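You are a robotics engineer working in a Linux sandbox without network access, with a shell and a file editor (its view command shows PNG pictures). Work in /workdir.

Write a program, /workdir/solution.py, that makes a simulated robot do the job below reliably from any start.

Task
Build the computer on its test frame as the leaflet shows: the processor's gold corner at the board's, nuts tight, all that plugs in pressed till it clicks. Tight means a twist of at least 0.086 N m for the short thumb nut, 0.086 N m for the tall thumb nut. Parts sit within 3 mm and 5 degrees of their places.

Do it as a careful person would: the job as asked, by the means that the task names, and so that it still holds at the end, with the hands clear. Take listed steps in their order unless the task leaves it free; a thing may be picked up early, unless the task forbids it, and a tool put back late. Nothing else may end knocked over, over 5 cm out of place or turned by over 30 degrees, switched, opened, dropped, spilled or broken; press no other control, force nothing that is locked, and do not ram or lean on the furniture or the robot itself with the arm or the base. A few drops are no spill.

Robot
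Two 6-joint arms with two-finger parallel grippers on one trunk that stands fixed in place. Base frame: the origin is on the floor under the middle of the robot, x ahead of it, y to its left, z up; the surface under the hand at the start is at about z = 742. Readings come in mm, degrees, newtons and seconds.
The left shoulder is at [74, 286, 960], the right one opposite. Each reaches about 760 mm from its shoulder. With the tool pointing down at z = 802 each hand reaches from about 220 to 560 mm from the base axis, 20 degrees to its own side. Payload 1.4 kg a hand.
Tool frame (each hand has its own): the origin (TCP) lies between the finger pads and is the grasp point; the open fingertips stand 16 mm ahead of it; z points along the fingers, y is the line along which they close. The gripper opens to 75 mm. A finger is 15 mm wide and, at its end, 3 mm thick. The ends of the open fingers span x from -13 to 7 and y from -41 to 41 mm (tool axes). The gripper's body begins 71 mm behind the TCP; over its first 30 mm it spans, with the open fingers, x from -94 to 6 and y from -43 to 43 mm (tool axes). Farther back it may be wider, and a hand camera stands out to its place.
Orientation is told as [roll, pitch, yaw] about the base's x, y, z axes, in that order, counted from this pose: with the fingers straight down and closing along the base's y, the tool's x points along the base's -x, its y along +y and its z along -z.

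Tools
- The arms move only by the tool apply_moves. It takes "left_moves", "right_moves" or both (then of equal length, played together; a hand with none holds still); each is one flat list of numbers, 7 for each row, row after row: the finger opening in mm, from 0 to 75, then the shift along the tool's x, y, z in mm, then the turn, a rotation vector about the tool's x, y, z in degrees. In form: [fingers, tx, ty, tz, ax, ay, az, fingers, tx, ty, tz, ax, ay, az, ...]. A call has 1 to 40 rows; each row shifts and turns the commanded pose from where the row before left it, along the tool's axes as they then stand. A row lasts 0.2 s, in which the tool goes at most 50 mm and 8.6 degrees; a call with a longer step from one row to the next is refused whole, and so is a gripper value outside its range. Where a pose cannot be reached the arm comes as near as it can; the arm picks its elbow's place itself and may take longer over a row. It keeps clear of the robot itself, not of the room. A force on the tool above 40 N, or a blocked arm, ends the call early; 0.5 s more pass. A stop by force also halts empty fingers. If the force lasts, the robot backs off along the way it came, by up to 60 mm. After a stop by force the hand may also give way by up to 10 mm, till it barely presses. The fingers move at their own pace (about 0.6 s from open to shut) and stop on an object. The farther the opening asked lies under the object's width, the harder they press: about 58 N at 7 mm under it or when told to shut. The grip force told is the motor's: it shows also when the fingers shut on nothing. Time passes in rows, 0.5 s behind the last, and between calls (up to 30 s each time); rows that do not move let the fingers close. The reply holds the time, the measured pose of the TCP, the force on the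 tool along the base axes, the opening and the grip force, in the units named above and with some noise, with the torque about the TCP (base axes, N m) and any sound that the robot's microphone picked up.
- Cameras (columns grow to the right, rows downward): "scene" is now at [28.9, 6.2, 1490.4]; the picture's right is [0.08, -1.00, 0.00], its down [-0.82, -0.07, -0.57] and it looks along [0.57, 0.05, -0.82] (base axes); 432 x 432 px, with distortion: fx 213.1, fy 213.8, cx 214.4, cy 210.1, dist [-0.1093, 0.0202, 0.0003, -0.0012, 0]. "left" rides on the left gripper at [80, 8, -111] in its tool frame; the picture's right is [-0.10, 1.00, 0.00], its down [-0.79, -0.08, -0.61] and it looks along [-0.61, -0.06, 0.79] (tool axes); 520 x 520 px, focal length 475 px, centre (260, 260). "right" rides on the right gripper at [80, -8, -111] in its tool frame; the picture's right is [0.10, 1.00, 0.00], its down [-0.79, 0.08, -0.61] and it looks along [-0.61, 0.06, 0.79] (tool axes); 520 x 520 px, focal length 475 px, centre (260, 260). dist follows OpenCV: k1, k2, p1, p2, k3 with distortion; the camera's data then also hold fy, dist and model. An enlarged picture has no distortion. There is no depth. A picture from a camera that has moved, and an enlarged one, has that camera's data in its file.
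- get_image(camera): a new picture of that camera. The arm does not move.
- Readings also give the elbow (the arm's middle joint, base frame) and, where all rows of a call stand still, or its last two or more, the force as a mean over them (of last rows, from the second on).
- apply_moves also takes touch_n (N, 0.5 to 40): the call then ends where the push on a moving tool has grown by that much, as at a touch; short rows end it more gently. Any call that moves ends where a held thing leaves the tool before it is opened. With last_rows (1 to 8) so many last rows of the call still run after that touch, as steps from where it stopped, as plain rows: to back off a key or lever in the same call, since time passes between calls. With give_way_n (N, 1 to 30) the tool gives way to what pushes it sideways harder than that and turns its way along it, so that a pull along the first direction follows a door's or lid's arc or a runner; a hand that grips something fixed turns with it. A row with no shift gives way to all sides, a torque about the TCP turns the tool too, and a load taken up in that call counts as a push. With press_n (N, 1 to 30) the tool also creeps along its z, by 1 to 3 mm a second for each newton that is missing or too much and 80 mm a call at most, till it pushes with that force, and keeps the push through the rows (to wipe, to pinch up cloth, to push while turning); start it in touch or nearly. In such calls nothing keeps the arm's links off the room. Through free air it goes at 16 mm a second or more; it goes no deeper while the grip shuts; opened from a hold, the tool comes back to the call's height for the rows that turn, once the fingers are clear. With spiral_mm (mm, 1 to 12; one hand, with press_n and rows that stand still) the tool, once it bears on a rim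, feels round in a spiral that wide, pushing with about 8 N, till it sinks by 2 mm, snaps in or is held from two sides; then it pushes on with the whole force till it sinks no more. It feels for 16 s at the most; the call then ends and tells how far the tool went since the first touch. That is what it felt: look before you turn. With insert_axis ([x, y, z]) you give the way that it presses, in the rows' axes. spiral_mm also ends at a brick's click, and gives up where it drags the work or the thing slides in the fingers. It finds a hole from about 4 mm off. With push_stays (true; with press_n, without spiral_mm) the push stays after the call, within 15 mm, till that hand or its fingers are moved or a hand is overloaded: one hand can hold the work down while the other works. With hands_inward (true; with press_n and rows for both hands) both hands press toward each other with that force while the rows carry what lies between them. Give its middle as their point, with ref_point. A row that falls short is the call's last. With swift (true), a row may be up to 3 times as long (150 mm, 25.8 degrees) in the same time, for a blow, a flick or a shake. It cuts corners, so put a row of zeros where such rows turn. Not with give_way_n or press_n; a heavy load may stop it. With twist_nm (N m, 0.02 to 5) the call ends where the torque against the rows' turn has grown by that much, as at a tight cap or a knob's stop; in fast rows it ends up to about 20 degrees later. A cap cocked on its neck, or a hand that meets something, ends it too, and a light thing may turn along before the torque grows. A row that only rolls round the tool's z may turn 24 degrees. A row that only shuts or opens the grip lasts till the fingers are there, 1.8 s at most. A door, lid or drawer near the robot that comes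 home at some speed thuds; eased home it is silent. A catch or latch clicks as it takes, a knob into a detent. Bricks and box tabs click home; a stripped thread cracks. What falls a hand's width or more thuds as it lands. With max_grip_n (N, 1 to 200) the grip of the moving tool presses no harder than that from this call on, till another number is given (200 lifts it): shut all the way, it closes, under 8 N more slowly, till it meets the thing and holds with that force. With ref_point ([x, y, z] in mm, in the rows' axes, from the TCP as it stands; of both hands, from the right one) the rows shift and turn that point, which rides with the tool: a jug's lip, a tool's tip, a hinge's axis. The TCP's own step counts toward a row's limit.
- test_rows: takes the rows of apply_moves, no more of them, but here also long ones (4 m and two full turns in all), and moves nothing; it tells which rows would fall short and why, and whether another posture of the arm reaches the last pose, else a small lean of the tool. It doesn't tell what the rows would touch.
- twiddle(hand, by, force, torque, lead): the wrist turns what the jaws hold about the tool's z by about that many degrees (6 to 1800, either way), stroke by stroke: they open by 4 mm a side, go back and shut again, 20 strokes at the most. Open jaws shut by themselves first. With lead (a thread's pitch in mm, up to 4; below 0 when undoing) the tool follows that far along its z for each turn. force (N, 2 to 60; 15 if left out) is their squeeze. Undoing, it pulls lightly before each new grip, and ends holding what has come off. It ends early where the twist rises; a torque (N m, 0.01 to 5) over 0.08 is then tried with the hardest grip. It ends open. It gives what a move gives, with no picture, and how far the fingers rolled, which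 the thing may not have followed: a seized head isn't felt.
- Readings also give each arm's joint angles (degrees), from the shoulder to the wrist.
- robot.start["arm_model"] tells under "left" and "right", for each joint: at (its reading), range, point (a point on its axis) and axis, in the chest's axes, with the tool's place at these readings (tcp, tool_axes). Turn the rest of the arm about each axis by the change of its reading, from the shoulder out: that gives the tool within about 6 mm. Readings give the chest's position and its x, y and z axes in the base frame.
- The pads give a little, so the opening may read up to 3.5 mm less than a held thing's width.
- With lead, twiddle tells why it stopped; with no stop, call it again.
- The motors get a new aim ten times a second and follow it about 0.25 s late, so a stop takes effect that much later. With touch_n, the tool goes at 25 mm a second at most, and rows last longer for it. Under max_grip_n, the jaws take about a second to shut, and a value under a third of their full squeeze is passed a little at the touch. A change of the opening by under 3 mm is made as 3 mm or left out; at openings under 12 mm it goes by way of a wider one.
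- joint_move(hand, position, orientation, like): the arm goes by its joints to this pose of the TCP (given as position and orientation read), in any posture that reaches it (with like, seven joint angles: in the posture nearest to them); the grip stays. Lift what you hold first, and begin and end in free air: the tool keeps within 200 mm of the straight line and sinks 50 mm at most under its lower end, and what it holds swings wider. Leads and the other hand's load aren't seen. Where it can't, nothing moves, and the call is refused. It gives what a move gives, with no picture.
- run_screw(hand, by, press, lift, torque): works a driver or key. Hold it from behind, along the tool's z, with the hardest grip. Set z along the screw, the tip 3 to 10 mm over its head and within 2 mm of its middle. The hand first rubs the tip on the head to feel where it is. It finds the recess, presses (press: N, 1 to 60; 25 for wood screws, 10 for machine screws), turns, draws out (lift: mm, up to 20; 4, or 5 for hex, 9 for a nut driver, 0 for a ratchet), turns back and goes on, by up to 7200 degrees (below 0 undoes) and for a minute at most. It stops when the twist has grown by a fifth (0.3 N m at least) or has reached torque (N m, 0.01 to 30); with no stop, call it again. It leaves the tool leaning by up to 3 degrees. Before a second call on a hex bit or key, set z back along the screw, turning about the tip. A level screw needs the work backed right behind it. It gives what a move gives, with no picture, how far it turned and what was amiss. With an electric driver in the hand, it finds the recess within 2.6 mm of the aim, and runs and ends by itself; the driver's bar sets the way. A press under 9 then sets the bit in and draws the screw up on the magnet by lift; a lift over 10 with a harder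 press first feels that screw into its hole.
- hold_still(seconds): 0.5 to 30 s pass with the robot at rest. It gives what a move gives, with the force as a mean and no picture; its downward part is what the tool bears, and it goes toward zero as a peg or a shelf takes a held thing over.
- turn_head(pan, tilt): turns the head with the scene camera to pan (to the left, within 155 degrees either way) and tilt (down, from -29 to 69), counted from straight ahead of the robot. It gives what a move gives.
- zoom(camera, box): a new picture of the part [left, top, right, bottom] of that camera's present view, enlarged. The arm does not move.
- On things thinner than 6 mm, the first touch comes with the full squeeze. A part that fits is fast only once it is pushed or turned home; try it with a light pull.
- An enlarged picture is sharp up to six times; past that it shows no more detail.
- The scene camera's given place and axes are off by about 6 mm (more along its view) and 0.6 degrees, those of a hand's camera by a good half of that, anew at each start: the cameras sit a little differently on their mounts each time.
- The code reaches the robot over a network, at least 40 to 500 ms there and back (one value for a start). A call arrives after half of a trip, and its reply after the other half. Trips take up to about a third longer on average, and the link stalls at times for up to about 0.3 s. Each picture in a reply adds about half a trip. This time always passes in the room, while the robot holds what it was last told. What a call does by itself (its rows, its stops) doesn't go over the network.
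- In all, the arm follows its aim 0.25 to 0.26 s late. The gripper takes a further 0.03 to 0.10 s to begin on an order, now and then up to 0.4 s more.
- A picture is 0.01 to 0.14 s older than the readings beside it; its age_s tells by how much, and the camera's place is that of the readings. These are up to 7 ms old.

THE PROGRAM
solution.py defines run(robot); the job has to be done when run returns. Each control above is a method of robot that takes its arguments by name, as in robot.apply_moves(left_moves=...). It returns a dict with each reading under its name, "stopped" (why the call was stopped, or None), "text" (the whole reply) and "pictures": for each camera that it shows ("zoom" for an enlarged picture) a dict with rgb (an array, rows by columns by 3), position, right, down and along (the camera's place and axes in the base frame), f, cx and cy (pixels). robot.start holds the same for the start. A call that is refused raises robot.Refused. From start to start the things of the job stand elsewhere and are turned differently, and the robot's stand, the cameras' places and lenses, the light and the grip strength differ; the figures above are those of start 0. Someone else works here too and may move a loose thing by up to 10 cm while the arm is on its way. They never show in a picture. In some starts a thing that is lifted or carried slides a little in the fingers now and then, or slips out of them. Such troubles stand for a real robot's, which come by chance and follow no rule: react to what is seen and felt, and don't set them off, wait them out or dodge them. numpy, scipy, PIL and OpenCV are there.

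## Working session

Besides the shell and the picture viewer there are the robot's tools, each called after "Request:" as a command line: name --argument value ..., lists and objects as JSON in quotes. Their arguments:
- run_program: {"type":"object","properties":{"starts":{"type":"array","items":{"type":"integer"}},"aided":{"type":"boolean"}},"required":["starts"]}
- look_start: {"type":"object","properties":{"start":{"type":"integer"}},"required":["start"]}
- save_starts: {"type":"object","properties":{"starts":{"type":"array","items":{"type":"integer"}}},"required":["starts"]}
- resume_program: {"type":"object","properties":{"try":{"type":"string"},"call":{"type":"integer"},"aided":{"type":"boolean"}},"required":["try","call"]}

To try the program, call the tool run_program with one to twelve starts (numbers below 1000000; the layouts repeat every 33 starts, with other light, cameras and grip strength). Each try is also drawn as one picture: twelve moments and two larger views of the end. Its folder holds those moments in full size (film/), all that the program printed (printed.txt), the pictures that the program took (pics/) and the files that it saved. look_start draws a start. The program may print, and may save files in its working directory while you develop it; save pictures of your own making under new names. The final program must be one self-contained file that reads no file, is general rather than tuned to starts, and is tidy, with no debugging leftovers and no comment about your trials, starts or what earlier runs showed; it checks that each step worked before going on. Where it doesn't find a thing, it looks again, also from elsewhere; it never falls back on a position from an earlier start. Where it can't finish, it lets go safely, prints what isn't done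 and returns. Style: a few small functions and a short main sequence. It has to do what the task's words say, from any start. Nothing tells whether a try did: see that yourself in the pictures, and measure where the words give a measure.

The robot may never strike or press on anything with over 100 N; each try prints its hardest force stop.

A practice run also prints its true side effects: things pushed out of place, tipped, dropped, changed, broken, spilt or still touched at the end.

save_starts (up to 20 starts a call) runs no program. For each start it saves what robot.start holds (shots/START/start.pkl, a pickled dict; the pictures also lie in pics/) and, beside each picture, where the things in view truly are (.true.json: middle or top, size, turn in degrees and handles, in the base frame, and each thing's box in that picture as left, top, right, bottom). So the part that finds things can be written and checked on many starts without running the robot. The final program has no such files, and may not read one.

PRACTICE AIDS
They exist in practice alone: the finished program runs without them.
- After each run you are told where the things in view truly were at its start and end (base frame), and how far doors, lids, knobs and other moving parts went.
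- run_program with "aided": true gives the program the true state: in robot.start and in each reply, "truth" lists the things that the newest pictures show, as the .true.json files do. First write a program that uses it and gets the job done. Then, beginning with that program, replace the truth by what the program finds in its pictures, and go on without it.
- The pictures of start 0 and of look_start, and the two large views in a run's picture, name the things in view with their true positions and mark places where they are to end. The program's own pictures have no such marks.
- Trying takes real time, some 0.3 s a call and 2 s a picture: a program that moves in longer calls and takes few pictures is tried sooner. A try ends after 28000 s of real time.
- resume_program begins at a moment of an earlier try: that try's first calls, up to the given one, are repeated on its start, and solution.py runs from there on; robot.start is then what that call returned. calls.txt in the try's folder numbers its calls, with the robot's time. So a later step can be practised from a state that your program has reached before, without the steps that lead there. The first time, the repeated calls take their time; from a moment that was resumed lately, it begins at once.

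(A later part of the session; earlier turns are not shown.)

```bash
cd /workdir; cat src/10_geom.py src/25_parts.py
```

```text
"""Builds the computer on its test frame."""
import collections
import contextlib
import functools
import itertools
import re

import cv2
import numpy as np
from scipy.spatial import ConvexHull
from scipy.spatial.transform import Rotation

# ---------------------------------------------------------------- poses (4 x 4, mm and degrees)

inv, norm = np.linalg.inv, np.linalg.norm
X, Y, Z = np.eye(3)


def shift(x=0., y=0., z=0.):
    pose = np.eye(4)
    pose[:3, 3] = x, y, z
    return pose


def turn(x=0., y=0., z=0.):
    pose = np.eye(4)
    pose[:3, :3] = cv2.Rodrigues(np.radians([x, y, z]))[0]
    return pose


def turn_of(pose):
    return Rotation.from_matrix(pose[:3, :3]).as_rotvec(degrees=True)


def yaw_of(pose):
    return np.degrees(np.arctan2(pose[1, 0], pose[0, 0]))


def tilt_of(pose):
    return np.degrees(np.arccos(np.clip(pose[2, 2], -1, 1)))


def apply(pose, points):
    return np.asarray(points, float) @ pose[:3, :3].T + pose[:3, 3]


def about(point, step):
    """The motion that turns by step[3:] about the point and shifts by step[:3]."""
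    return shift(*(point + step[:3])) @ turn(*step[3:]) @ shift(*-point)


def step_to(a, b):
    """Shift and turn, in the outer axes, that lead from pose a to pose b."""
    return np.r_[b[:3, 3] - a[:3, 3], turn_of(b @ inv(a))]


def unit(v):
    return v / np.maximum(norm(v, axis=-1, keepdims=True), 1e-9)


# ---------------------------------------------------------------- shapes, made of convex solids

class Solid:
    def __init__(self, points, colour):
        self.points, self.colour = np.array(points, float), np.array(colour, float)
        self.box = np.array(list(itertools.product(*zip(self.points.min(0), self.points.max(0)))))
        hull = ConvexHull(self.points)
        self.planes = np.unique(hull.equations.round(5) + 0., axis=0)
        normal = hull.equations[:, :3]
        edges = [(np.delete(hull.simplices[f], k), normal[[f, g]]) for f, row in enumerate(hull.neighbors)
                 for k, g in enumerate(row) if f < g and normal[f] @ normal[g] < .9999]
        self.edges, self.faces = map(np.array, zip(*edges))

    def moved(self, pose):
        return Solid(apply(pose, self.points), self.colour)


def block(x0, x1, y0, y1, z0, z1, colour):
    return [Solid(list(itertools.product((x0, x1), (y0, y1), (z0, z1))), colour)]


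def box(x, y, width, depth, z0, z1, colour):
    return block(x - width / 2, x + width / 2, y - depth / 2, y + depth / 2, z0, z1, colour)


def rod(x, y, width, z0, z1, colour, top=None, sides=16):
    a = np.arange(sides) * 2 * np.pi / sides
    return [Solid([(x + d / 2 * np.cos(t), y + d / 2 * np.sin(t), z)
                   for d, z in ((width, z0), (top or width, z1)) for t in a], colour)]


def pin(x, y, width, z0, z1, colour):
    return rod(x, y, width, z0, z1 - width / 4, colour) + rod(x, y, width, z1 - width / 4, z1, colour, width / 2)


def slot(x, y, width, depth, z0, z1, wall, colour):
    return sum((box(x + s * (width - wall) / 2, y, wall, depth, z0, z1, colour)
                + box(x, y + s * (depth - wall) / 2, width - 2 * wall, wall, z0, z1, colour) for s in (-1, 1)), [])


def plate(outline, z0, z1, colour):
    return [Solid([(x, y, z) for z in (z0, z1) for x, y in outline], colour)]


def dots(solids, spacing):
    """Points spread over the edges and faces of a shape."""
    found = []
    for solid in solids:
        for corners in solid.points[ConvexHull(solid.points).simplices]:
            n = int(norm(corners - corners[[1, 2, 0]], axis=1).max() / spacing * 1.5) + 1
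            found += [np.array([(i, j, n - i - j) for i in range(n + 1) for j in range(n + 1 - i)]) @ corners / n]
    found = np.concatenate(found)
    corners = np.concatenate([solid.points for solid in solids])
    return np.r_[corners, found[np.unique(np.round(found / spacing), axis=0, return_index=True)[1]]]


def distance_to(solids, points):
    """How far the points are from a shape, at least; negative inside it."""
    return np.min([(points @ s.planes[:, :3].T + s.planes[:, 3]).max(-1) for s in solids], 0)


def placed(pose, solids):
    return [solid.moved(pose) for solid in solids]


class Kind:
    """A kind of part, with its origin under its middle.

    folds: how many turns about its z leave it as it is. pinches: where it can be taken, as (point, closing axis, width).
    rests: the poses in which it can lie on a level top. entry: how far above its seat it first touches.
    clicks: whether it plugs in. twins: the turns after which only its colours tell that it has been turned."""

    def __init__(self, name, solids, folds, pinches, rests, entry, clicks=True, twins=()):
        self.name, self.solids, self.pinches, self.entry, self.clicks, self.twins = name, solids, pinches, entry, clicks, twins
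        self.turns = np.array([turn(z=a) for a in np.arange(folds) * 360 / folds])
        self.points = np.concatenate([solid.points for solid in solids])
        self.dots, self.sole = dots(solids, 6), self.points[self.points[:, 2] < self.points[:, 2].min() + .3]
        corners = self.points[ConvexHull(self.points).vertices]
        self.feet = np.r_[corners[::len(corners) // 24 + 1], self.dots[::len(self.dots) // 30 + 1]]
        self.middle, self.size = (self.points.min(0) + self.points.max(0)) / 2, norm(np.ptp(self.points, axis=0))
        self.ups = np.concatenate([(rest @ self.turns)[:, 2, :3] for rest in [UP, *rests]])
        self.rests = [shift(*-apply(rest, self.middle)[:2], -apply(rest, self.points)[:, 2].min()) @ rest for rest in rests]

    def within(self, points):
        low, high = points.min(0), points.max(0)
        near = [solid for solid in self.solids if (solid.box[0] < high).all() and (solid.box[-1] > low).all()]
        return distance_to(near or self.solids[:1], points) < 0


def nut(name, height, lean, colour):
    solids = rod(0, 0, 10, 0, height - 11, colour) + rod(0, 0, 16, height - 11, height, colour) + rod(0, 0, 4.6, -.1, height + .1, BLACK)
    pinches = [((0, 0, height - 5), Y, 16)] + [((0, 0, z), Y, 10) for z in (.5, 11, 20) if z < height - 11]
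    return Kind(name, solids, 24, pinches, [UP, turn(y=90 - lean), OVER], 7.3, False)


UP, OVER, FLAT, FLIPPED = turn(), turn(y=180), turn(y=90), turn(y=-90)
BOARD = Kind('main board', BOARD_SHAPE, 1, [((8, 72.4, 22), Y, 24), ((12, -11.7, 3.2), Y, 44.7), ((12, 3.4, 3.2), X, 44.7)],
             [UP], 6.6, False)
NUTS = SHORT_NUT, TALL_NUT = nut('short thumb nut', 20, 0, BRASS), nut('tall thumb nut', 42, 5, BLUE)
PROCESSOR = Kind('processor', box(0, 0, 37.6, 37.6, 0, 1, GREEN) + box(0, 0, 36, 36, 1, 4, GREY) + box(7, 7, 10.2, 10.2, 4, 4.1, (115, 115, 118))
                 + plate([(-17, -17), (-17, -2.8), (-2.8, -17)], 4, 4.1, YELLOW),
                 1, [((0, 0, z), axis, 37) for z in (.7, 2.5) for axis in (X, Y)], [UP, OVER], 2.6, False, [turn(z=a) for a in (90, 180, 270)])
BEEPER = Kind('beeper', rod(0, 0, 12, 0, 16, BLACK) + rod(0, 0, 9, 16, 16.1, WHITE), 24, [((0, 0, z), Y, 12) for z in (10, 1)],
              [UP, FLAT, OVER], 5.2, twins=[shift(z=16) @ OVER])
CARD = Kind('wireless card', box(0, 0, 1.7, 22, 0, 7, BRASS) + box(0, 0, 1.7, 22, 7, 28, BLUE) + box(0, 0, 3.3, 18, 10.7, 23.8, GREY),
            2, [((0, 0, 20), X, 3.3), ((0, 0, 20), Y, 22)], [FLAT], 6)
CELL = Kind('coin cell', placed(shift(z=10) @ turn(y=90), rod(0, 0, 20, -1.6, 1.6, GREY, sides=20)),
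            2, [((0, 0, 14), X, 3.2), ((0, 0, 10), Y, 20)], [FLAT], 6)
MEMORY = Kind('memory module', box(0, 0, 1.3, 132.2, 0, 7, BRASS) + box(0, 0, 5.9, 132.2, 7, 34, RED) + box(0, 0, 5.9, 120, 34, 37, WHITE),
              2, [((0, y, 28), X, 5.9) for y in (0, -45, 45)] + [((0, y, 18.5), Z, 37) for y in (-40, 40)], [FLAT], 5)
COOLER = Kind('finned cooler', box(0, 0, 15.8, 105.7, 0, 2.2, COPPER) + box(0, 0, 58, 58, 3, 27.7, STEEL)
              + sum((rod(0, 45 * s, 5.5, 0, 2.3, DARK) + rod(25 * s, 25 * s, 3, 27.7, 34.5, GREY, sides=8) for s in (-1, 1)), []),
              2, [((0, 0, 17), X, 58), ((0, 0, 17), Y, 58)], [UP], 9.7, False)
FAN = Kind('cooler fan', box(0, 0, 60, 60, 0, 15, BLACK) + rod(0, 0, 54, -.05, 15.05, (150, 80, 35), sides=20) + rod(0, 0, 25, 1, 15.1, ORANGE)
           + sum((rod(x, y, 5, -.1, 15.1, SHADE, sides=8) for x in (-25.2, 25.2) for y in (-25.2, 25.2)), []),
           4, [((0, 0, 8), X, 60)], [UP], 6.8)
GRAPHICS = Kind('graphics card', box(0, 0, 1.8, 130.4, 8, 69, NAVY) + block(-13.6, -.9, -60.3, 60.3, 10, 66.6, DARK)
                + box(0, 0, 1.7, 84, 0, 8, BRASS) + box(-7.35, 0, 4.2, 99, 66.6, 66.7, (100, 180, 235)),
                1, [((-6.35, y, 56), X, 14.5) for y in (0, -40, 40)] + [((-6.35, y, 38.5), Z, 60) for y in (-53, 53)], [FLAT, FLIPPED], 7)
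SUPPLY = Kind('power supply', box(0, 0, 40, 150, 0, 81, DARK), 2, [((0, y, 66), X, 40) for y in (0, -45, 45)], [UP], 14.3)
DRIVE = Kind('solid state drive', box(0, 0, 6.8, 70, 0, 100, BLACK) + box(0, 0, 7, 57, 41, 55, GREY) + box(0, 0, 7, 57, 55, 92, TEAL),
             2, [((0, 0, z), X, 7) for z in (86, 50)] + [((0, 0, 60), Y, 70)], [FLAT], 25.3)
AERIAL = Kind('aerial', rod(0, 0, 12, 0, 21, BLACK) + rod(0, 0, 12, 21, 108, BLACK, 7.6),
              24, [((0, 0, z), Y, 13 - z / 20) for z in (95, 65, 35)], [turn(y=91)], 5.6)
STICK = Kind('boot stick', box(0, 0, 4.5, 12, 0, 13, STEEL) + box(0, 0, 8, 17.3, 13, 50, YELLOW),
             2, [((0, 0, z), axis, width) for z in (41, 22) for axis, width in ((X, 8), (Y, 17.3))], [FLAT], 10)
POSTS = [(*apply(BOARD_SEAT, (x, y, 0))[:2], 6) for x, y in HOLES] + [(x, 100.1, 6) for x in (-144, 144)]
TEST_FRAME = Kind('test frame', FRAME, 1, [(post, axis, 8.5 + 2 * (post[1] > 100)) for post in POSTS for axis in (X, Y)]
                  + [((78.1, y, 16), X, 14.1) for y in (-50, 60)], [UP], 0, False)

# Where the parts stand on the trays.
LEFT_HOMES = [(BOARD, shift(z=15.7)), (PROCESSOR, shift(55, -230, 8) @ turn(z=90)), (STICK, shift(55, -122) @ turn(z=90)),
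              (CARD, shift(-10, -178) @ turn(z=90)), (CELL, shift(-70, -178) @ turn(z=90))]
RIGHT_HOMES = [(MEMORY, shift()), (MEMORY, shift(42)), (GRAPHICS, shift(96.6)), (DRIVE, shift(0, 145)), (DRIVE, shift(45, 145)),
               (AERIAL, shift(105, 160)), (AERIAL, shift(160, 160))]
STRAYS = [SUPPLY, FAN, COOLER, TALL_NUT, TALL_NUT, SHORT_NUT, SHORT_NUT, BEEPER]

# The leaflet's steps: each part, whether it goes on the board or on the frame, and its seat there.
STEPS = [(BOARD, False, BOARD_SEAT), *[(SHORT_NUT, False, BOARD_SEAT @ shift(*HOLES[k])) for k in (0, 3)],
         (PROCESSOR, True, SOCKET @ shift(z=2.7)), (BEEPER, True, shift(46.1, 42.3, 1.8)),
         (CARD, True, shift(-22, 40.3, 1) @ turn(z=90)), (CELL, True, shift(-18, -73.9, 1) @ turn(z=90)),
         (MEMORY, True, shift(-46.1, -11.8, 1)), (MEMORY, True, shift(72.2, -11.8, 1)), (COOLER, True, SOCKET @ shift(z=6.8)),
         (TALL_NUT, True, SOCKET @ shift(0, 45, 9)), (TALL_NUT, True, SOCKET @ shift(0, -45, 9)),
         (FAN, True, SOCKET @ shift(z=34.5)), (GRAPHICS, True, shift(-78.2, -7.8, 1)), (SUPPLY, False, shift(128.1, 5.1)),
         (DRIVE, False, shift(78.1, 47.1)), (DRIVE, False, shift(78.1, -37.1)), (STICK, False, shift(102.1, -97.3, 2) @ turn(z=90)),
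         (AERIAL, False, shift(-144, 100.1, 12.4)), (AERIAL, False, shift(144, 100.1, 12.4))]
```

```bash
cd /workdir; cat src/50_world.py
```

```text
# ---------------------------------------------------------------- what is where: one Kalman filter over things, hands and cameras

def lever(point, pivot):
    """Restates a small motion about a point as one about the pivot."""
    matrix = np.eye(6)
    matrix[:3, 3:] = np.radians(np.cross(np.eye(3), pivot - point)).T
    return matrix


def both(pose):
    return np.kron(np.eye(2), pose[:3, :3])


class Thing:
    """A shape whose pose is known, within some doubt, in the axes of the thing that carries it."""

    def __init__(self, world, name, solids, parent=None, local=None, doubt=(0,) * 6):
        self.world, self.name, self.solids = world, name, solids
        self.parent, self.local = parent, np.eye(4) if local is None else local
        self.states = world.admit(self, doubt)

    def base(self):
        return self.parent.pose() if self.parent else np.eye(4)

    def pose(self):
        return self.base() @ self.local

    def place(self):
        return self.pose()[:3, 3]

    def levers(self, pivot):
        """How the thing moves about the pivot with each of the filter's states."""
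        matrix = self.parent.levers(pivot) if self.parent else np.zeros((6, len(self.world.doubt)))
        matrix[:, self.states] += lever(self.place(), pivot) @ both(self.base())
        return matrix

    def correct(self, change):
        self.local = about(self.local[:3, 3], change[self.states]) @ self.local

    def loosen(self, doubt, axes=None, pivot=None):
        """Adds doubt: mm and degrees along the axes of a pose (the base's if none), about a pivot (the thing's origin)."""
        spread = both(self.base()).T @ (np.eye(6) if pivot is None else lever(pivot, self.place()))
        spread = spread @ both(np.eye(4) if axes is None else axes) * doubt
        self.world.doubt[self.states, self.states] += spread @ spread.T

    def unsettle(self):
        """Allows for a push or a slip that has moved the thing."""
        if isinstance(self.parent, Hand):
            self.loosen((3, .3, 3, 1, 8, 1), self.base(), self.parent.place())
        elif self.parent:
            self.parent.unsettle()
        else:
            self.loosen((5, 5, .2, .05, .05, 2))

    def settle(self, parent, local, doubt):
        """Forgets where the thing was and takes it to be at this pose on the parent."""
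        self.parent, self.local = parent, local
        self.world.doubt[self.states] = self.world.doubt[:, self.states] = 0
        self.loosen(doubt, self.pose())

    def hand_to(self, parent):
        """From now on the thing, where it is, moves with this parent (None: it stands on the table)."""
        pose, change = self.pose(), np.eye(len(self.world.doubt))
        relative = self.levers(pose[:3, 3]) - (parent.levers(pose[:3, 3]) if parent else 0)
        self.parent = parent
        self.local = inv(self.base()) @ pose
        change[self.states] = both(self.base()).T @ relative
        self.world.doubt = change @ self.world.doubt @ change.T

    def bodies(self):
        return [(self.solids, self.pose())] if self.solids else []

    def rides_on(self, other):
        return self is other or bool(self.parent) and self.parent.rides_on(other)


class Hand(Thing):
    """A gripper. Its pose is the reading, corrected for errors of the tool, the joints, the stand and for passing play."""

    PLAY = np.array([1.4, 1.4, 1.4, .25, .25, .25])

    def __init__(self, world, side):
        super().__init__(world, side, None, doubt=np.r_[[2] * 3, [1.5] * 3, [.6, 1, 1, 2.5, 1.5, 2], [4] * 3, [.4] * 3, self.PLAY])
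        self.side, self.shoulder = side, np.array([60, 300 * SIDE[side], 960.])
        self.errors, self.gap, self.joints = np.zeros((4, 6)), 75., None
        self.camera = Thing(world, side, None, self, MOUNT[side], (3, 1.7, 3.7, .3, .3, .3))

    def take(self, reading):
        """Takes in a new reading; the farther the arm has gone, the less of its play is as it was."""
        if self.joints is not None:
            keep = np.exp(-norm(step_to(chain(self.side, self.joints)[0], reading) * [1, 1, 1, 3, 3, 3]) / 250)
            doubt, play = self.world.doubt, slice(self.states.stop - 6, self.states.stop)
            self.errors[3] *= keep
            doubt[play] *= keep
            doubt[:, play] *= keep
            doubt[play, play] += np.diag(self.PLAY ** 2 * (1 - keep ** 2))
        self.joints = joints_for(self.side, reading)
        self.local = self.pose_at(self.joints)

    def pose_at(self, joints):
        tool, offsets, stand, play = self.errors
        pose = about(self.shoulder, stand) @ chain(self.side, joints + offsets)[0] @ about(0 * Z, tool)
        return about(pose[:3, 3], play) @ pose

    def joints_at(self, poses):
        """What the joints will read when the tool truly is at a pose, or at each of many."""
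        tool, offsets, stand, play = self.errors
        plain = inv(about(0 * Z, play)) @ poses
        plain[..., :3, 3] = poses[..., :3, 3] - play[:3]
        return joints_for(self.side, inv(about(self.shoulder, stand)) @ plain @ inv(about(0 * Z, tool))) - offsets

    def levers(self, pivot):
        matrix = np.zeros((6, len(self.world.doubt)))
        matrix[:, self.states] = lever(self.place(), pivot) @ np.hstack(
            [both(self.local), jacobian(self.side, self.joints), lever(self.shoulder, self.place()), np.eye(6)])
        return matrix

    def unsettle(self):
        play = slice(self.states.stop - 6, self.states.stop)
        self.world.doubt[play, play] += np.diag(self.PLAY * 2) ** 2

    def correct(self, change):
        self.errors += change[self.states].reshape(4, 6)
        self.local = self.pose_at(self.joints)

    def bodies(self):
        return gripper(self.local, self.gap)


class World:
    FLOOR = np.diag([.15, .15, .15, .05, .05, .05]) ** 2

    def __init__(self):
        self.things, self.doubt = [], np.zeros((0, 0))

    def admit(self, thing, doubt):
        known = len(self.doubt)
        self.doubt = np.pad(self.doubt, (0, len(doubt)))
        self.doubt[known:, known:] = np.diag(np.square(doubt))
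        self.things.append(thing)
        return slice(known, len(self.doubt))

    def bodies(self, without=()):
        return [body for thing in self.things if thing not in without for body in thing.bodies()]

    def spread(self, thing, other, pivot):
        """The levers and the covariance of one thing's motion against another's."""
        levers = thing.levers(pivot) - other.levers(pivot)
        return levers, levers @ self.doubt @ levers.T + self.FLOOR

    def learn(self, levers, spread, motion, information):
        gain = self.doubt @ levers.T @ inv(spread)
        self.doubt = self.doubt - gain @ (spread - inv(information)) @ gain.T
        self.doubt = (self.doubt + self.doubt.T) / 2
        for thing in self.things:
            thing.correct(gain @ motion)

    def impose(self, thing, other, pose, doubt, axes):
        """Learns that a thing is at a pose, as seen from another, within a doubt along and about the axes of a third pose."""
        pivot, step = axes[:3, 3], pose @ inv(thing.pose())
        levers, spread = self.spread(thing, other, pivot)
        weight = both(axes) / np.square(doubt) @ both(axes).T
        information = weight + inv(spread)
        self.learn(levers, spread, np.linalg.solve(information, weight @ np.r_[apply(step, pivot) - pivot, turn_of(step)]), information)

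    def observe(self, view, camera, thing, whole=None, bodies=None):
        """Fits a thing, with all that rides on it or on the whole, to the view and learns from it if the edges are there.

        If they are few, it tries again with more doubt. Gives their support: 0 if it is too poor, None if too little is in sight."""
        group = [other for other in self.things if other.rides_on(whole or thing)]
        bodies = bodies or [body for other in group for body in other.bodies()]
        view.pose, best = camera.pose(), (0, self.doubt.copy(), None)
        for least, handicap in ((.24, 1), (.42, .73)):
            levers, spread = self.spread(thing, camera, thing.place())
            motion, information, support = locate(view, bodies, self.bodies(group), thing.place(), spread)
            merit = support.mean() if len(support) >= 12 else None
            if merit and merit > max(least, best[0] / handicap):
                best = merit, self.doubt.copy(), (levers, spread, motion, information)
            if merit is None or merit > .42:
                break
            thing.unsettle()
            if camera.parent:
                camera.parent.unsettle()
        _, self.doubt, found = best
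        if not found:
            return merit and 0.
        self.learn(*found)
        view.pose = camera.pose()
        return best[0]
```

```bash
cd /workdir; cat src/60_arm.py src/65_bench.py
```

```text
# ---------------------------------------------------------------- moving the arms

class Trouble(Exception):
    """A step did not go as planned."""


class Arm(Hand):
    """A hand that can be moved. Its aim, the commanded joints, has to lead the joints by a bias and by their drag."""

    def __init__(self, bench, side):
        super().__init__(bench.world, side)
        self.bench, self.load, self.opening, self.checks, self.adrift = bench, None, 75., 0, False
        self.read(bench.robot.start)
        self.aim, self.bias, self.drag, self.vague = self.joints, np.zeros(6), np.zeros(6), 9.

    def read(self, reply):
        reading = shift(*reply[self.side + '_position'])
        reading[:3, :3] = Rotation.from_euler('xyz', reply[self.side + '_orientation'], degrees=True).as_matrix() * [-1, 1, -1]
        self.take(reading)
        self.gap, self.force = reply[self.side + '_finger_gap'], np.array(reply[self.side + '_contact_force'])

    def other(self):
        return next(arm for arm in self.bench.arms if arm is not self)

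    def tip(self):
        return apply(self.pose(), TIP * Z)

    def steps(self, aims, pace=1.):
        """The aims with enough between them that each is one row from the one before."""
        found, last = [], self.aim
        for aim in np.clip(aims, RANGES[:, 0] + 1, RANGES[:, 1] - 1):
            step = jacobian(self.side, last) @ (aim - last) / pace
            count = int(max(norm(step[:3]) / 40, norm(step[3:]) / 8.1, abs(aim - last).max() / 12 / pace)) + 1
            found += list(np.linspace(last, aim, count + 1)[1:])
            last = aim
        return found

    def rows(self, aims):
        poses = chain(self.side, np.array([self.aim, *aims]))[0]
        return [round(float(v), 4) for step in inv(poses[:-1]) @ poses[1:] for v in (self.opening, *step[:3, 3], *turn_of(step))]

    def follow(self, aims, expected=None, **options):
        return self.bench.play({self: self.steps(aims, 2.5 if options.get('swift') else 1)}, expected, **options)

    def grip(self, opening, force=200):
        self.opening = opening
        self.follow([self.aim], max_grip_n=force)

    def release(self):
        self.load = None
        self.grip(self.opening or opening_for(self.gap + 1))

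    def line(self, *poses):
        """The joints along the straight ways from pose to pose."""
        found = [self.pose()]
        for pose in poses:
            start, step = found[-1], step_to(found[-1], pose)
            count = int(max(norm(step[:3]) / 15, norm(step[3:]) / 5)) + 1
            found += [about(start[:3, 3], step * (k + 1) / count) @ start for k in range(count)]
        return self.joints_at(np.array(found[1:]))

    def led(self, way):
        """The aims that bring the joints along a way."""
        aims = []
        for last, joints in zip([self.joints, *way], way):
            self.drag = np.where(abs(joints - last) > .03, DRAG * np.sign(joints - last), self.drag)
            aims.append(joints + self.bias + self.drag)
        return aims

    def move(self, way, first=(), **options):
        """Leads the joints along a way, after some first aims, and learns the bias from where they stop."""
        start = self.place()
        self.follow([*first, *self.led(way)], **options)
        self.vague += .25 + (norm(self.place() - start) / 70) ** 2
        self.vague /= self.vague + 1
        self.bias += self.vague * (np.clip(self.aim - self.drag - self.joints, -9, 9) - self.bias)

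    def glide(self, *poses):
        self.move(self.line(*poses))

    def reach(self, pose, within):
        """Glides to a pose, again if the fingertips are not within so many mm of their place."""
        for _ in range(3):
            if norm(apply(pose, TIP * Z) - self.tip()) > within:
                self.glide(pose)

    def land(self, poses, force, point):
        """Glides through the poses and at the last presses straight down with a force, at a point."""
        aims = self.led(self.line(*poses))
        self.follow(aims + [aims[-1] + lead(self.side, self.joints, -share * force * Z, point) for share in (0, .5, 1)])

    def push(self, pose, force, point):
        """Pushes with a force at a point, as if the hand were to stay in this pose. Tells whether the arm could."""
        aim = self.joints_at(pose) + self.bias + lead(self.side, self.joints, force, point)
        reply = self.follow(np.linspace(self.aim, aim, 5)[1:], 'out of reach|stopped')
        return not reply['stopped'] and 'out of reach' not in reply['text']

    def lift(self, height):
        """Goes straight up, also with a new load, and there sets the robot's commanded pose anew if it may be off."""
        goal = shift(z=height) @ self.pose()
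        for _ in range(4):
            self.vague += 9
            self.move(self.line(goal), expected='out of reach')
            if self.place()[2] > goal[2, 3] - max(8, height / 4):
                break
        else:
            raise Trouble(f'the {self.side} hand is caught')
        if self.adrift:
            aim, pose, self.adrift = self.joints, chain(self.side, self.joints)[0], False
            angles = Rotation.from_matrix(pose[:3, :3] * [-1, 1, -1]).as_euler('xyz', degrees=True)
            self.bench.call('joint_move', hand=self.side, position=pose[:3, 3].tolist(), orientation=angles.tolist(),
                            like=np.insert(aim, 2, 0).tolist())
            self.aim, self.bias = aim, aim - self.joints

    def route(self, pose):
        """The joints on a way up, over everything and down to a pose."""
        goal, heights = self.joints_at(pose), self.bench.heights(self.load, *self.bench.arms)
        points = np.concatenate(hand_dots(self.opening if not self.load else self.gap)
                                + ((apply(self.load.local, self.load.kind.dots),) if self.load else ()))
        poses = np.array([self.pose_at(q) for q in np.linspace(self.joints, goal, int(abs(goal - self.joints).max() / 3) + 3)])
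        height = poses[:, 2, 3] + np.maximum(20 - heights.headroom(poses, points, 18), 0)
        poses[:, 2, 3] = np.minimum(np.maximum.accumulate(height), np.maximum.accumulate(height[::-1])[::-1])
        over = self.joints_at(poses)
        over = np.r_[over[:1], over[:-1:2], over[-1:], over[-1:]]
        down = [shift(z=z) @ pose for z in np.arange(0, max(poses[-1, 2, 3] - pose[2, 3], 1), 25)[::-1]]
        return np.clip(np.r_[self.line(poses[0]), over, self.joints_at(np.array(down))], RANGES[:, 0] + 3, RANGES[:, 1] - 3)

    def travel(self, pose):
        self.vague += 2
        self.move(self.route(pose))
        if self.load:
            self.load.loosen((.5, .1, .5, .3, 1, .3), self.pose(), self.place())

    def park(self):
        pose = shift(150, 520 * SIDE[self.side], 1000) @ turn(z=40 * SIDE[self.side]) @ OVER
        if norm(pose[:3, 3] - self.place()) > 40:
            self.travel(pose)


# ---------------------------------------------------------------- the bench: the robot and all that it knows

class Part(Thing):
    """One part of the computer. It has no shape in the world while it is not known where it is."""

    def __init__(self, world, kind):
        super().__init__(world, kind.name, None)
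        self.kind, self.stray, self.fitted = kind, True, False

    def holder(self):
        return self.parent if isinstance(self.parent, Hand) else None

    def put(self, parent, local, doubt, stray=False):
        self.settle(parent, local, doubt)
        self.solids, self.stray = self.kind.solids, stray

    def unsettle(self):
        super().unsettle()
        if not self.holder() and self.kind is not BOARD:
            self.loosen((2, 2, 1.5, 4, 4, 4))

    def middle(self):
        return apply(self.pose(), self.kind.middle)

    def turn_round(self, views, margin):
        """Corrects the part's pose if its colours show that it is the other way round. Tells whether they do."""
        scene, pose = self.world.bodies([self]), self.pose()
        for twin in self.kind.twins:
            votes = sum((favour(view, scene, self.solids, pose, pose @ twin) for view in views), [])
            note('  twin', len(votes), sum(votes) / (len(votes) + 20))
            if sum(votes) / (len(votes) + 20) > margin:
                self.local, margin = inv(self.base()) @ pose @ twin, sum(votes) / (len(votes) + 20)
        return not np.allclose(pose, self.pose())

    def level(self):
        """Turns a round part that lies about its own axis, so that its y is level."""
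        up = self.pose()[2, :3]
        if len(self.kind.turns) > 4 and abs(up[2]) < .9:
            self.local = self.local @ turn(z=np.degrees(np.arctan2(up[1], up[0])))


class Bench:
    def __init__(self, robot):
        self.robot, self.world, self.clicks, self.misses, self.attempt = robot, World(), 0, 0, 0
        self.arms = [Arm(self, side) for side in SIDE]
        self.head, self.table, self.frame, *self.trays = (
            Thing(self.world, name, None) for name in ('head', 'table', 'frame', 'left tray', 'right tray'))
        self.chest, self.parts = Thing(self.world, 'chest', CHEST), []
        for tray, homes in zip(self.trays, (LEFT_HOMES, RIGHT_HOMES)):
            for kind, home in homes:
                self.parts.append(Part(self.world, kind))
                self.parts[-1].settle(tray, home, (1, 1, .3, .1, .1, .5) if kind in (BOARD, PROCESSOR) else (.7, 1, .4, .7, 2.5, 1))
                self.parts[-1].stray = False
        self.parts += [Part(self.world, kind) for kind in STRAYS]
        self.board = self.parts[0]
        self.lenses = {name: {**picture, 'size': len(picture['rgb'])} for name, picture in robot.start['pictures'].items()}

    def call(self, name, **arguments):
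        reply = getattr(self.robot, name)(**arguments)
        for arm in self.arms if 'left_position' in reply else ():
            arm.read(reply)
        self.clicks += 'snap' in reply.get('text', '')
        return reply

    def play(self, aims, expected=None, **options):
        """Leads one arm or both through their aims. Raises Trouble if the robot stops early or falls short, unless that is expected."""
        count = max(map(len, aims.values()))
        aims = {arm: list(way) + [way[-1]] * (count - len(way)) for arm, way in aims.items()}
        for first in range(0, count, 40):
            rows = {arm.side + '_moves': arm.rows(way[first:first + 40]) for arm, way in aims.items()}
            reply = self.call('apply_moves', **rows, **options)
            short = re.search(r'out of reach.*?row (\d+)', reply['text'])
            for arm, way in aims.items():
                arm.aim = way[first:first + (int(short[1]) if short else 40)][-1]
                arm.adrift |= bool(short or reply['stopped'])
                if reply['stopped']:
                    arm.aim, arm.bias, arm.vague = arm.joints, np.zeros(6), 9.
                    arm.adrift = 'now the measured one' not in reply['text']
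            self.check_loads()
            if short or reply['stopped']:
                if expected and re.search(expected, reply['text']):
                    break
                raise Trouble(reply['stopped'] or 'a pose was out of reach')
        return reply

    def check_loads(self):
        """Raises Trouble if a part has slipped out of a hand, and then takes it to lie right below."""
        for arm in self.arms:
            if arm.load and arm.gap < .8:
                part, arm.load = arm.load, None
                fall = self.heights(part, self.chest, *self.arms).headroom(part.pose()[None], part.kind.feet, -2)[0]
                part.put(None, shift(z=-fall) @ part.pose(), (3,) * 6, stray=True)
                raise Trouble(f'the {part.name} has slipped out of the hand')

    def heights(self, *without):
        return Heights(self.world.bodies(without))

    def face_table(self):
        self.call('turn_head', pan=0, tilt=60)
        self.head.settle(None, self.picture().told, (5, 5, 8, .6, .6, .6))

    def picture(self, arm=None, points=None):
        """A view of a hand's camera (the head's if none), enlarged round these points if there are any."""
        name, camera = (arm.side, arm.camera) if arm else ('scene', self.head)
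        if points is None:
            view = View(self.call('get_image', camera=name)['pictures'][name])
        else:
            view = View(self.call('zoom', camera=name, box=self.box_round(name, camera, points))['pictures']['zoom'])
        if arm:
            arm.take(view.told @ inv(MOUNT[name]))
        view.pose = camera.pose()
        return view

    def pixels_of(self, name, camera, points):
        lens, local = self.lenses[name], apply(inv(camera.pose()), points)
        flat, (k1, k2, *_) = local[:, :2] / np.maximum(local[:, 2:], 1), lens.get('dist', (0, 0))
        square = (flat ** 2).sum(1, keepdims=True)
        return [lens['cx'], lens['cy']] + lens['f'] * flat * (1 + k1 * square + k2 * square ** 2), lens['size']

    def box_round(self, name, camera, points):
        pixels, size = self.pixels_of(name, camera, points)
        pixels = pixels.clip(0, size)
        least = size / 2 * max(self.lenses[name]['f'] / norm(points.mean(0) - camera.place()) / 6.5, .18)
        half = min(max(np.ptp(pixels, axis=0).max() / 2 + size / 25, least), size / 2)
        centre = np.clip((pixels.min(0) + pixels.max(0)) / 2, half, size - half)
        return [float(v) for v in np.r_[centre - half, centre + half]]

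    def look(self, arm):
        """Learns from the large things in a hand camera's view where the camera is, and where they are. Gives the view."""
        view, hands = self.picture(arm), [body for hand in self.arms for body in hand.bodies()]
        for thing in (self.frame, self.board, *self.trays):
            if thing.solids and not isinstance(thing.parent, Arm) and len(outline(view, thing.bodies(), hands)[0]) > 150:
                support = self.world.observe(view, arm.camera, thing)
                if thing is self.frame:
                    self.misses = self.misses + 1 if support == 0 else 0
        if self.misses > 2:
            self.misses = 0
            raise Trouble('the frame is not where it was')
        if not arm.load and arm.gap > 14 and arm.checks < 6:
            arm.checks += bool(self.world.observe(view, arm.camera, arm, bodies=arm.bodies()[:2]))
        return view

    def examine(self, arm, part, parent=None, seat=None):
        """Fits a part to an enlarged picture, after the parent if that has a seat for it. Gives the view if the part is there."""
        points = apply(part.pose(), part.kind.points)
        if parent:
            points = np.r_[points, apply(parent.pose() @ seat, grid(-25, 26, -25, 26, 50))]
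        view = self.picture(arm, points)
        if parent:
            self.world.observe(view, arm.camera, parent, self.frame)
        return view if self.world.observe(view, arm.camera, part) else None

    def overview(self):
        """A sharp view of the whole table from the head."""
        (low, high), pictures = np.sort(self.pixels_of('scene', self.head, grid(165, 790, -580, 600, 20, TABLE_TOP))[0], 0)[[0, -1]], []
        size = self.lenses['scene']['size']
        side = max(size / 6, (high[1] - low[1]) / 2 + 4)
        for left in np.linspace(low[0], high[0] - side, int((high[0] - low[0]) / (side - 8)) + 1).clip(0, size - side):
            for top in (low[1], high[1] - side):
                box = [float(v) for v in (left, top, left + side, top + side)]
                pictures.append(self.call('zoom', camera='scene', box=box)['pictures']['zoom'])
        return mosaic(pictures, self.head.pose())
```

```bash
cd /workdir; cat src/70_find.py src/75_plan.py
```

```text
# ---------------------------------------------------------------- finding the things

def survey(bench):
    """With the arms aside, finds the mat, the trays, the frame and every part whose place is not known."""
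    for arm in bench.arms:
        arm.park()
    view = bench.overview()
    if not bench.table.solids:
        bench.table.solids, bench.table.local = TABLE, find_mat(view)
    x, y = bench.table.place()[:2]
    for thing, solids, turns, places in (
            (bench.trays[0], LEFT_TRAY, range(-110, -69, 4), grid(x + 130, x + 450, y - 280, y, 8, 748)),
            (bench.trays[1], RIGHT_TRAY, range(-110, -69, 4), grid(x + 80, x + 380, y - 760, y - 460, 8, 748)),
            (bench.frame, FRAME, range(0, 360, 6), grid(x + 80, x + 400, y - 580, y - 240, 12, 749))):
        if not (thing.solids and bench.world.observe(view, bench.head, thing)):
            place_anew(bench, view, thing, solids, np.array([shift(*p) @ turn(z=a) for p in places for a in turns]))
    bench.table.local = find_mat(view)
    for least, part in itertools.product((.25, .12), bench.parts):
        if not part.solids:
            spot(bench, part, [view], least=least)


def place_anew(bench, view, thing, solids, poses):
    """Searches a view for a tray or the frame, with the parts on it."""
    riders = [part for part in bench.parts if part.rides_on(thing)]
    whole = solids + sum((placed(inv(thing.pose()) @ part.pose(), part.kind.solids) for part in riders), [])
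    merit, pose = seek([Evidence(view, bench.world.bodies([thing, *riders]))], Looks(whole), poses, (9, 9, 3, .2, .2, 3), lambda _: [0], tries=3)
    if merit < .05:
        raise Trouble(f'the {thing.name} is not in sight')
    for part in riders:
        part.solids = part.kind.solids
    thing.solids = solids
    thing.settle(None, shift(*view.on_level(view.project(pose[:3, 3])[0], poses[0, 2, 3])) @ turn(z=yaw_of(pose)), (4, 4, .3, .05, .05, 1))
    bench.world.observe(view, bench.head, thing)


@functools.cache
def looks_of(kind):
    return Looks(kind.solids, len(kind.turns))


def scatter(kind, places, heights, leans):
    """Poses in which a part may have come to rest at these places, as on a level top or leaning by about one of the leans."""
    random, count = np.random.default_rng(0), len(places)
    lean = random.normal(size=(count, 3)) * random.choice(leans, (count, 1))
    turns = Rotation.from_rotvec(lean, degrees=True) * Rotation.from_rotvec(random.uniform(0, 360, (count, 1)) * Z, degrees=True)
    poses = np.array([UP, *kind.rests, *kind.rests[1:2]])[random.integers(len(kind.rests[1:2] + kind.rests) + 1, size=count)]
    poses[:, :3, :3] = turns.as_matrix() @ poses[:, :3, :3]
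    poses[:, :3, 3] = places - poses[:, :3, :3] @ kind.middle
    for half, margin in zip(np.array_split(poses, 2), (-4, 0)):
        half[:, 2, 3] -= heights.headroom(half, kind.feet, margin)
    return poses


def spot(bench, part, views, near=None, within=0, least=.12):
    """Searches the views for a part, on the whole table or near a point. Tells whether it is found."""
    kind, looks, (x, y, _) = part.kind, looks_of(part.kind), bench.table.place()
    evidence = [Evidence(view, bench.world.bodies([part])) for view in views]
    heights = bench.heights(part, bench.chest, *bench.arms)

    def unlikely(poses):
        sunk, afloat = (sign * heights.headroom(poses, kind.feet, 4 * sign) for sign in (-1, 1))
        level = (poses[:, 2, :3] @ kind.ups.T).max(1)
        beyond = (abs((poses @ np.r_[kind.middle, 1])[:, :2] - (x + MAT_DEPTH / 2, y - MAT_WIDTH / 2)) - (MAT_DEPTH / 2, MAT_WIDTH / 2)).max(1)
        return ((np.maximum(sunk, afloat) - 2).clip(0) / 10) ** 2 + .12 * (1 - level.clip(0) ** 12) + (beyond - 14).clip(0) / 40

    places = grid(x - 10, x + MAT_DEPTH + 5, y - MAT_WIDTH, y + 18, 2) if near is None else near + grid(-within, within, -within, within, 2)
    places[:, 2] = heights.at(places, -4)
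    places = places[places[:, 2] < TABLE_TOP + 30] if near is None else places
    odds = sum(e.suggests(looks, places + min(kind.size / 5, 25) * Z) for e in evidence) ** 2 + 1e-6
    places = np.random.default_rng(0).choice(places, 30000, p=odds / odds.sum())
    poses = scatter(kind, places, heights, (0, 0, 0, 10) if near is None else (0, 8, 20, 40))
    merit, pose = seek(evidence, looks, poses, (*[kind.size / 25 + 1] * 3, 9, 9, 9), unlikely, [part.pose()] * bool(part.solids))
    if merit > least:
        part.put(None, pose, (1.5, 1.5, 1.5, 3, 3, 3), stray=True)
    return merit > least


# ---------------------------------------------------------------- choosing how to hold and carry a part

PAD = grid(-4.5, 5, -9, TIP - 1, 1.5)[:, [0, 2, 1]]
Hold = collections.namedtuple('Hold', 'arm tool width')  # the tool's pose is in the part's axes
Way = collections.namedtuple('Way', 'cost holds goal meeting', defaults=(None, None, None))


@functools.cache
def holds(kind):
    """The ways to hold a kind of part: the tool's poses in the part's axes, the widths there and how poor each hold is."""
    found = []
    for point, axis, width in kind.pinches:
        fingers = np.concatenate(hand_dots(width + 1.5)[:2] + (PALM_DOTS,))
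        for angle, way, bite in itertools.product(range(0, 360, 5), (1, -1), (0, 2, 4, 7, 11)):
            along = apply(turn(*axis * angle), np.roll(axis, 1))
            if (kind.ups @ along).min() > -.5:
                continue
            pose = shift(*(point - (TIP - bite) * along))
            pose[:3, :3] = np.c_[np.cross(way * axis, along), way * axis, along]
            touch = apply(pose, PAD)[np.all([kind.within(apply(pose, PAD + s * (width / 2 - .8) * Y)) for s in (1, -1)], 0)]
            if len(touch) > 3 and not kind.within(apply(pose, fingers)).any():
                found.append((pose, width, 10 / len(touch) + 100 / len(touch) ** 2 + bite / 40 + norm((touch.mean(0) - kind.middle)[:2]) / 40))
    return tuple(map(np.array, zip(*found)))


def reach_cost(arm, poses, heights, gaps):
    """The cost of having the tool at each of these poses, and of lifting it from there."""
    cost = 3 * (1 + poses[:, 2, 2]) + np.maximum(*(strain(arm.joints_at(shift(z=z) @ poses)) for z in (0, 50)))
    for gap in gaps:
        cost[cost < 6] += heights.squeeze(poses[cost < 6], gap) / len(gaps)
    return np.where(cost < 6, cost, np.inf)


def fitting_cost(arm, kind, seat, poses, heights):
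    """The cost of fitting a part with the tool in each of these poses: for a poor view of its foot and for a poor push."""
    cameras, foot = poses @ arm.camera.local, seat[:3, 3] + (kind.entry + 2) * Z
    sight = unit(foot - cameras[:, :3, 3])
    cost = (1.5 * heights.sight(foot[None], cameras[:, :3, 3])[1] + 1.5 * ((sight * cameras[:, :3, 2]).sum(1) < .9)
            + (.3 - norm(sight[:, :2], axis=1)).clip(0) * kind.middle[2] / 5)
    if not kind.clicks:
        return cost
    joints = arm.joints_at(poses)
    give = lead(arm.side, joints, -27 * Z, foot)
    aims = chain(arm.side, joints + give)[0]
    body = distance_to(CHEST, BODY_DOTS[::3] @ aims[:, :3, :3].transpose(0, 2, 1) + aims[:, None, :3, 3]).min(1)
    return (cost + ((abs(give).max(1) - 10).clip(0) / 3) ** 2 + strain(joints + give).clip(max=4) + (8 - body).clip(0, 16) / 4
            + norm((poses @ np.r_[0, 0, TIP - 4, 1] - seat[:, 3])[:, :2], axis=1) / 30)


def options(arm, kind, tools, widths, pose, heights, seated=False):
    """For each hold, the cost of having the part in this pose with it, and the turn of the part that suits it best."""
    poses = pose @ kind.turns[:, None] @ tools
    askew = abs(poses[..., 2, 1])
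    upright, cost = (poses[..., 2, 2] < -.5) & (askew < (.13 if len(kind.turns) > 4 else .6)), np.full(poses.shape[:2], np.inf)
    for width in np.unique(widths):
        chosen = upright & (widths == width)
        cost[chosen] = reach_cost(arm, poses[chosen], heights, (opening_for(width), width)) + 3 * askew[chosen]
    if seated and np.isfinite(cost).any():
        cost[np.isfinite(cost)] += fitting_cost(arm, kind, pose, poses[np.isfinite(cost)], heights)
    return cost.min(0), kind.turns[cost.argmin(0)]


def clearance(first, first_gap, second, second_gap, every=1):
    """For pairs of tool poses, how far the two grippers are from each other; less for their bodies than for their tips."""
    room = np.inf
    for step, gap, other_gap in ((inv(first) @ second, second_gap, first_gap), (inv(second) @ first, first_gap, second_gap)):
        for points, spare in zip(hand_dots(gap), (0, 3, 10)):
            moved = np.float32(points[::every]) @ np.float32(step[:, :3, :3]).transpose(0, 2, 1) + np.float32(step[:, None, :3, 3])
            moved[..., 1] = abs(moved[..., 1])
            room = np.minimum(room, np.minimum(distance_to(PALM + WRIST, moved), distance_to(FINGER, moved - other_gap / 2 * Y)).min(1) - spare)
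    return room


def meeting_for(giver, taker, kind, heights):
    """The cost and the part's pose for passing it from one hold to the other."""
    poses = np.tile(np.eye(4), (4000, 1, 1))
    poses[:, :3, :3] = Rotation.random(len(poses), 0).as_matrix()
    poses[:, :3, 3] = np.random.default_rng(0).uniform((340, -60, 880), (440, 60, 950), (len(poses), 3)) - poses[:, :3, :3] @ kind.middle
    cost = (1 - poses[:, 2, 2]) * norm(kind.middle) / 40
    for hold in (giver, taker):
        tools = poses @ hold.tool
        inward = -tools[:, 1, 2] * SIDE[hold.arm.side]
        cost += np.where(inward > .3, 1 - inward + tools[:, 2, 2].clip(0) * 2, np.inf)
        for back in (0, 100):
            cost += strain(hold.arm.joints_at(tools @ shift(z=-back))) / 2
            free = np.flatnonzero(cost < 6)
            cost[free[heights.headroom(tools[free] @ shift(z=-back), BODY_DOTS, 18) < 25]] = np.inf
    cost += np.where(apart(*((hold.arm.shoulder, poses @ hold.tool) for hold in (giver, taker))) > 140, 0, np.inf)
    return (cost.min(), poses[cost.argmin()]) if cost.min() < 6 else (np.inf, None)


class Planner:
    """Finds the best way to bring one part to a pose: in one hand, from hand to hand, or by setting it down on the way.

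    After trouble, its liking for the holds varies at random, and it tires of the hold that a hand may already have."""

    def __init__(self, bench, part, seat=None):
        self.bench, self.part, self.kind, self.heights, self.known = bench, part, part.kind, bench.heights(part, *bench.arms), {}
        self.start, self.seat, (self.tools, self.widths, self.poor) = part.pose(), seat, holds(part.kind)
        whim = np.random.default_rng(bench.attempt).normal(size=(3, 4)) * (1.5, 1.5, 1.5, .05)
        self.poor = self.poor + .5 * min(bench.attempt, 3) * (1 + np.sin((self.tools[:, :3] * whim).sum((1, 2))))
        if part.holder():
            self.tools, self.widths = np.r_[self.tools, [inv(part.local) @ shift(z=-1.5)]], np.r_[self.widths, part.holder().gap + 1]
            self.poor = np.r_[self.poor, 0]

    def options(self, arm, pose):
        key, last = (arm, pose.tobytes()), np.arange(len(self.tools)) == len(holds(self.kind)[0])
        if pose is self.start and self.part.holder():
            return np.where(last & (arm is self.part.holder()), 0, np.inf), np.tile(UP, (len(last), 1, 1))
            cost, turns = options(arm, self.kind, self.tools, self.widths, pose, self.heights, pose is self.seat)
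            self.known[key] = cost + self.poor / 2 + last * (pose is self.seat) * 12 * (self.bench.attempt % 2 == 0), turns

    def direct(self, start, goal):
        ways = []
        for arm in self.bench.arms:
            (first, taken), (second, left) = self.options(arm, start), self.options(arm, goal)
            k = (first + second).argmin()
            ways.append(Way(first[k] + second[k], [Hold(arm, taken[k] @ self.tools[k], self.widths[k])], goal @ left[k] @ inv(taken[k])))
        return min(ways, key=lambda way: way.cost)

    def passed(self, start, goal, giver, taker):
        tools, widths, poor, random = self.tools, self.widths, self.poor, np.random.default_rng(0)
        (first, taken), (second, left) = self.options(giver, start), self.options(taker, goal)
        if not np.isfinite(first.min() + second.min()):
            return Way(np.inf)
        a, b = (random.choice(len(tools), 2500, p=np.exp(-1.5 * c) / np.exp(-1.5 * c).sum()) for c in (first, second))
        turns = self.kind.turns[random.integers(len(self.kind.turns), size=len(a))]
        mine, yours = taken[a] @ tools[a], turns @ tools[b]
        cost = np.where((mine[:, :3, 2] * yours[:, :3, 2]).sum(1) < .6, 2 + first[a] + second[b] + (poor[a] + poor[b]) / 2, np.inf)
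        for every, spare in ((9, (0, 0)), (1, (0, 11)), (1, (11, 0))):
            best = np.argsort(cost)[:2500 if every > 1 else 100]
            best, before, cost = best[np.isfinite(cost[best])], cost, np.full(len(a), np.inf)
            for gaps in set(zip(widths[a[best]], widths[b[best]])):
                k = best[(widths[a[best]] == gaps[0]) & (widths[b[best]] == gaps[1])]
                room = clearance(mine[k], gaps[0] + spare[0], yours[k], gaps[1] + spare[1], every)
                cost[k] = before[k] + np.where(room > 2, 2 / room.clip(2), np.inf)
        ways = [Way(np.inf)]
        for k in np.argsort(cost)[:min(6, np.isfinite(cost).sum())]:
            pair = Hold(giver, mine[k], widths[a[k]]), Hold(taker, yours[k], widths[b[k]])
            more, meeting = meeting_for(*pair, self.kind, self.heights)
            ways.append(Way(cost[k] + more / 2, pair, goal @ left[b[k]] @ inv(turns[k]), meeting))
        return min(ways, key=lambda way: way.cost)

    def leg(self, start, goal, bound=np.inf):
        way = self.direct(start, goal)
        for giver, taker in itertools.permutations(self.bench.arms):
            if self.options(giver, start)[0].min() + self.options(taker, goal)[0].min() + 4 < min(way.cost, bound):
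                way = min(way, self.passed(start, goal, giver, taker), key=lambda way: way.cost)
        return way

    def rests(self, kept_free=()):
        """Poses on the mat or a tray in which the part could be set down, with room round it."""
        kind, (x, y, _) = self.kind, self.bench.table.place()
        heights = Heights(self.bench.world.bodies([self.part, *self.bench.arms]) + [
            (block(-160, 160, -116, 116, 0, 9, BLACK), pose) for pose in (self.bench.frame.pose(), *kept_free)])
        places = grid(max(x + 35, 230), x + MAT_DEPTH, y - MAT_WIDTH + 35, y, 8)
        places[:, 2] = heights.at(places)
        places = places[(places[:, 2] - heights.at(places, -min(np.ptp(kind.points[:, :2]) / 2 + 8, 24)) < 1) & (places[:, 2] < TABLE_TOP + 9)]
        far = np.sort([norm((places - arm.shoulder)[:, :2], axis=1) for arm in self.bench.arms], 0)
        for rest in kind.rests:
            for angle in np.arange(0, 360 / len(kind.turns) if abs(rest[2, 2]) > .9 else 360, 45):
                points = apply(turn(z=angle) @ rest, kind.dots) * [1, 1, 0]
                points = points[np.unique(points // 10, axis=0, return_index=True)[1]]
                cost = (far[0] - 420).clip(0) / 60 + (far[1] - 520).clip(0) / 200 + (300 - places[:, 0]).clip(0) / 60
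                for margin, over, price in ((10, 1, np.inf), (18, 8, 1), (35, 15, 1), (60, 30, 1)):
                    cost += np.where(heights.at(places[:, None] + points, margin).max(1) > places[:, 2] + over, price, 0)
                for _ in range(4):
                    if np.isfinite(cost).any():
                        place = places[cost.argmin()]
                        cost[norm(places - place, axis=1) < 80] = np.inf
                        yield shift(*place) @ turn(z=angle) @ rest

    def to_seat(self):
        """The way to the seat or, if that is better, to a resting place from which the seat is easily reached."""
        start, seat, arms = self.start, self.seat, self.bench.arms
        best = self.leg(start, seat)
        if best.cost > 10 and min(self.options(arm, seat)[0].min() for arm in arms) + 5 < best.cost:
            for rest in sorted(self.rests(), key=lambda rest: sum(
                    min(self.direct(*ends).cost, 7 + min(self.options(arm, rest)[0].min() for arm in arms)) for ends in ((start, rest), (rest, seat))))[:8]:
                first = self.leg(start, rest, best.cost - 4)
                cost = first.cost + 2 + (self.leg(rest, seat, best.cost - first.cost - 2).cost if first.cost + 4 < best.cost else np.inf)
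                best = first._replace(cost=cost) if cost < best.cost else best
        if not np.isfinite(best.cost):
            raise Trouble(f'no way is free to take the {self.part.name} to its seat')
        return best

    def to_rest(self, kept_free=()):
        """The way to a resting place."""
        rests = list(self.rests(kept_free))
        best = min((self.direct(self.start, rest) for rest in rests), key=lambda way: way.cost, default=Way(np.inf))
        for rest in rests:
            best = best if np.isfinite(best.cost) else self.leg(self.start, rest)
        if not np.isfinite(best.cost):
            raise Trouble(f'there is no place for the {self.part.name}')
        return best


def swept(bench, part, moves):
    """Whether the frame would touch a part if it were drawn by each of these moves."""
    points = apply(part.pose(), part.kind.dots[::5]) - moves[:, None, None] * np.linspace(.1, 1, 7)[:, None, None]
    return (abs(apply(inv(bench.frame.pose()), points)[..., :2]) < (162, 118)).all(-1).any((1, 2))


def best_move(bench):
    """How to draw the frame, past the trays, so that the hands reach its seats best."""
    frame, (front, _, _) = bench.frame.pose(), bench.table.place()
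    seats = np.array([apply(frame @ BOARD_SEAT if on_board else frame, seat[:3, 3]) for _, on_board, seat in STEPS])
    weights = np.array([3 if kind in NUTS else 1 for kind, _, _ in STEPS])
    trays = Heights([body for tray in bench.trays for body in tray.bodies()])
    moves = np.r_[[0 * Z], grid(-260, 1, -120, 121, 6)]
    way = apply(frame, dots(FRAME[:1], 10)) + moves[:, None, None] * np.linspace(.2, 1, 5)[:, None, None]
    blocked = ((trays.at(way, 5) > TABLE_TOP).sum((1, 2)) + 9 * (way[:, -1, :, 0].min(1) < front + 3)
               + 1.5 * sum(swept(bench, part, moves) for part in bench.parts if part.solids and not part.parent))
    moved = seats + moves[:, None]
    far = np.min([norm((moved - arm.shoulder)[..., :2], axis=2) for arm in bench.arms], 0)
    cost = (((far - 440).clip(0) ** 2 + 3 * (275 - moved[..., 0]).clip(0) ** 2) @ weights / 2000
            + norm(moves, axis=1) / 200 + moves.any(1) * (3 + 5 * blocked))
    return moves[cost.argmin()]


def handles(bench, move):
    """A hold on the frame for each hand, on either side of the line along which it is to move."""
    (tools, widths, _), frame, costs = holds(TEST_FRAME), bench.frame.pose(), []
    heights = Heights(bench.world.bodies([bench.frame, *bench.arms]) + [(FRAME[:1], pose) for pose in (frame, shift(*move) @ frame)])
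    for arm in bench.arms:
        aside = apply(frame, tools[:, :3, 3] + TIP * tools[:, :3, 2]) - frame[:3, 3]
        aside = aside @ unit(np.cross(move, Z)) * SIDE[arm.side]
        cost = sum(options(arm, TEST_FRAME, tools, widths, shift(*part * move) @ frame, heights)[0] for part in (0, 1)) + 100 / aside.clip(1)
        depth = tools[:, 2, 3] + TIP * tools[:, 2, 2]
        whim = np.random.default_rng(bench.attempt).random(len(tools)) * bench.attempt
        costs.append(cost + abs(depth - np.where(widths > 12, 12, 7)) / 4 + whim)
    a, b = (np.ravel(k) for k in np.meshgrid(*(np.argsort(cost)[:60] for cost in costs)))
    cost = costs[0][a] + costs[1][b] + np.where(clearance(tools[a], 26, tools[b], 26, 5) > 12, 0, np.inf)
    cost += (190 - apart(*((arm.shoulder, shift(*move) @ frame @ tools[k]) for arm, k in zip(bench.arms, (a, b))))).clip(0) / 8
    if not np.isfinite(cost.min()):
        raise Trouble('the hands cannot take hold of the frame')
    return [Hold(arm, tools[k[cost.argmin()]], widths[k[cost.argmin()]]) for arm, k in zip(bench.arms, (a, b))]
```

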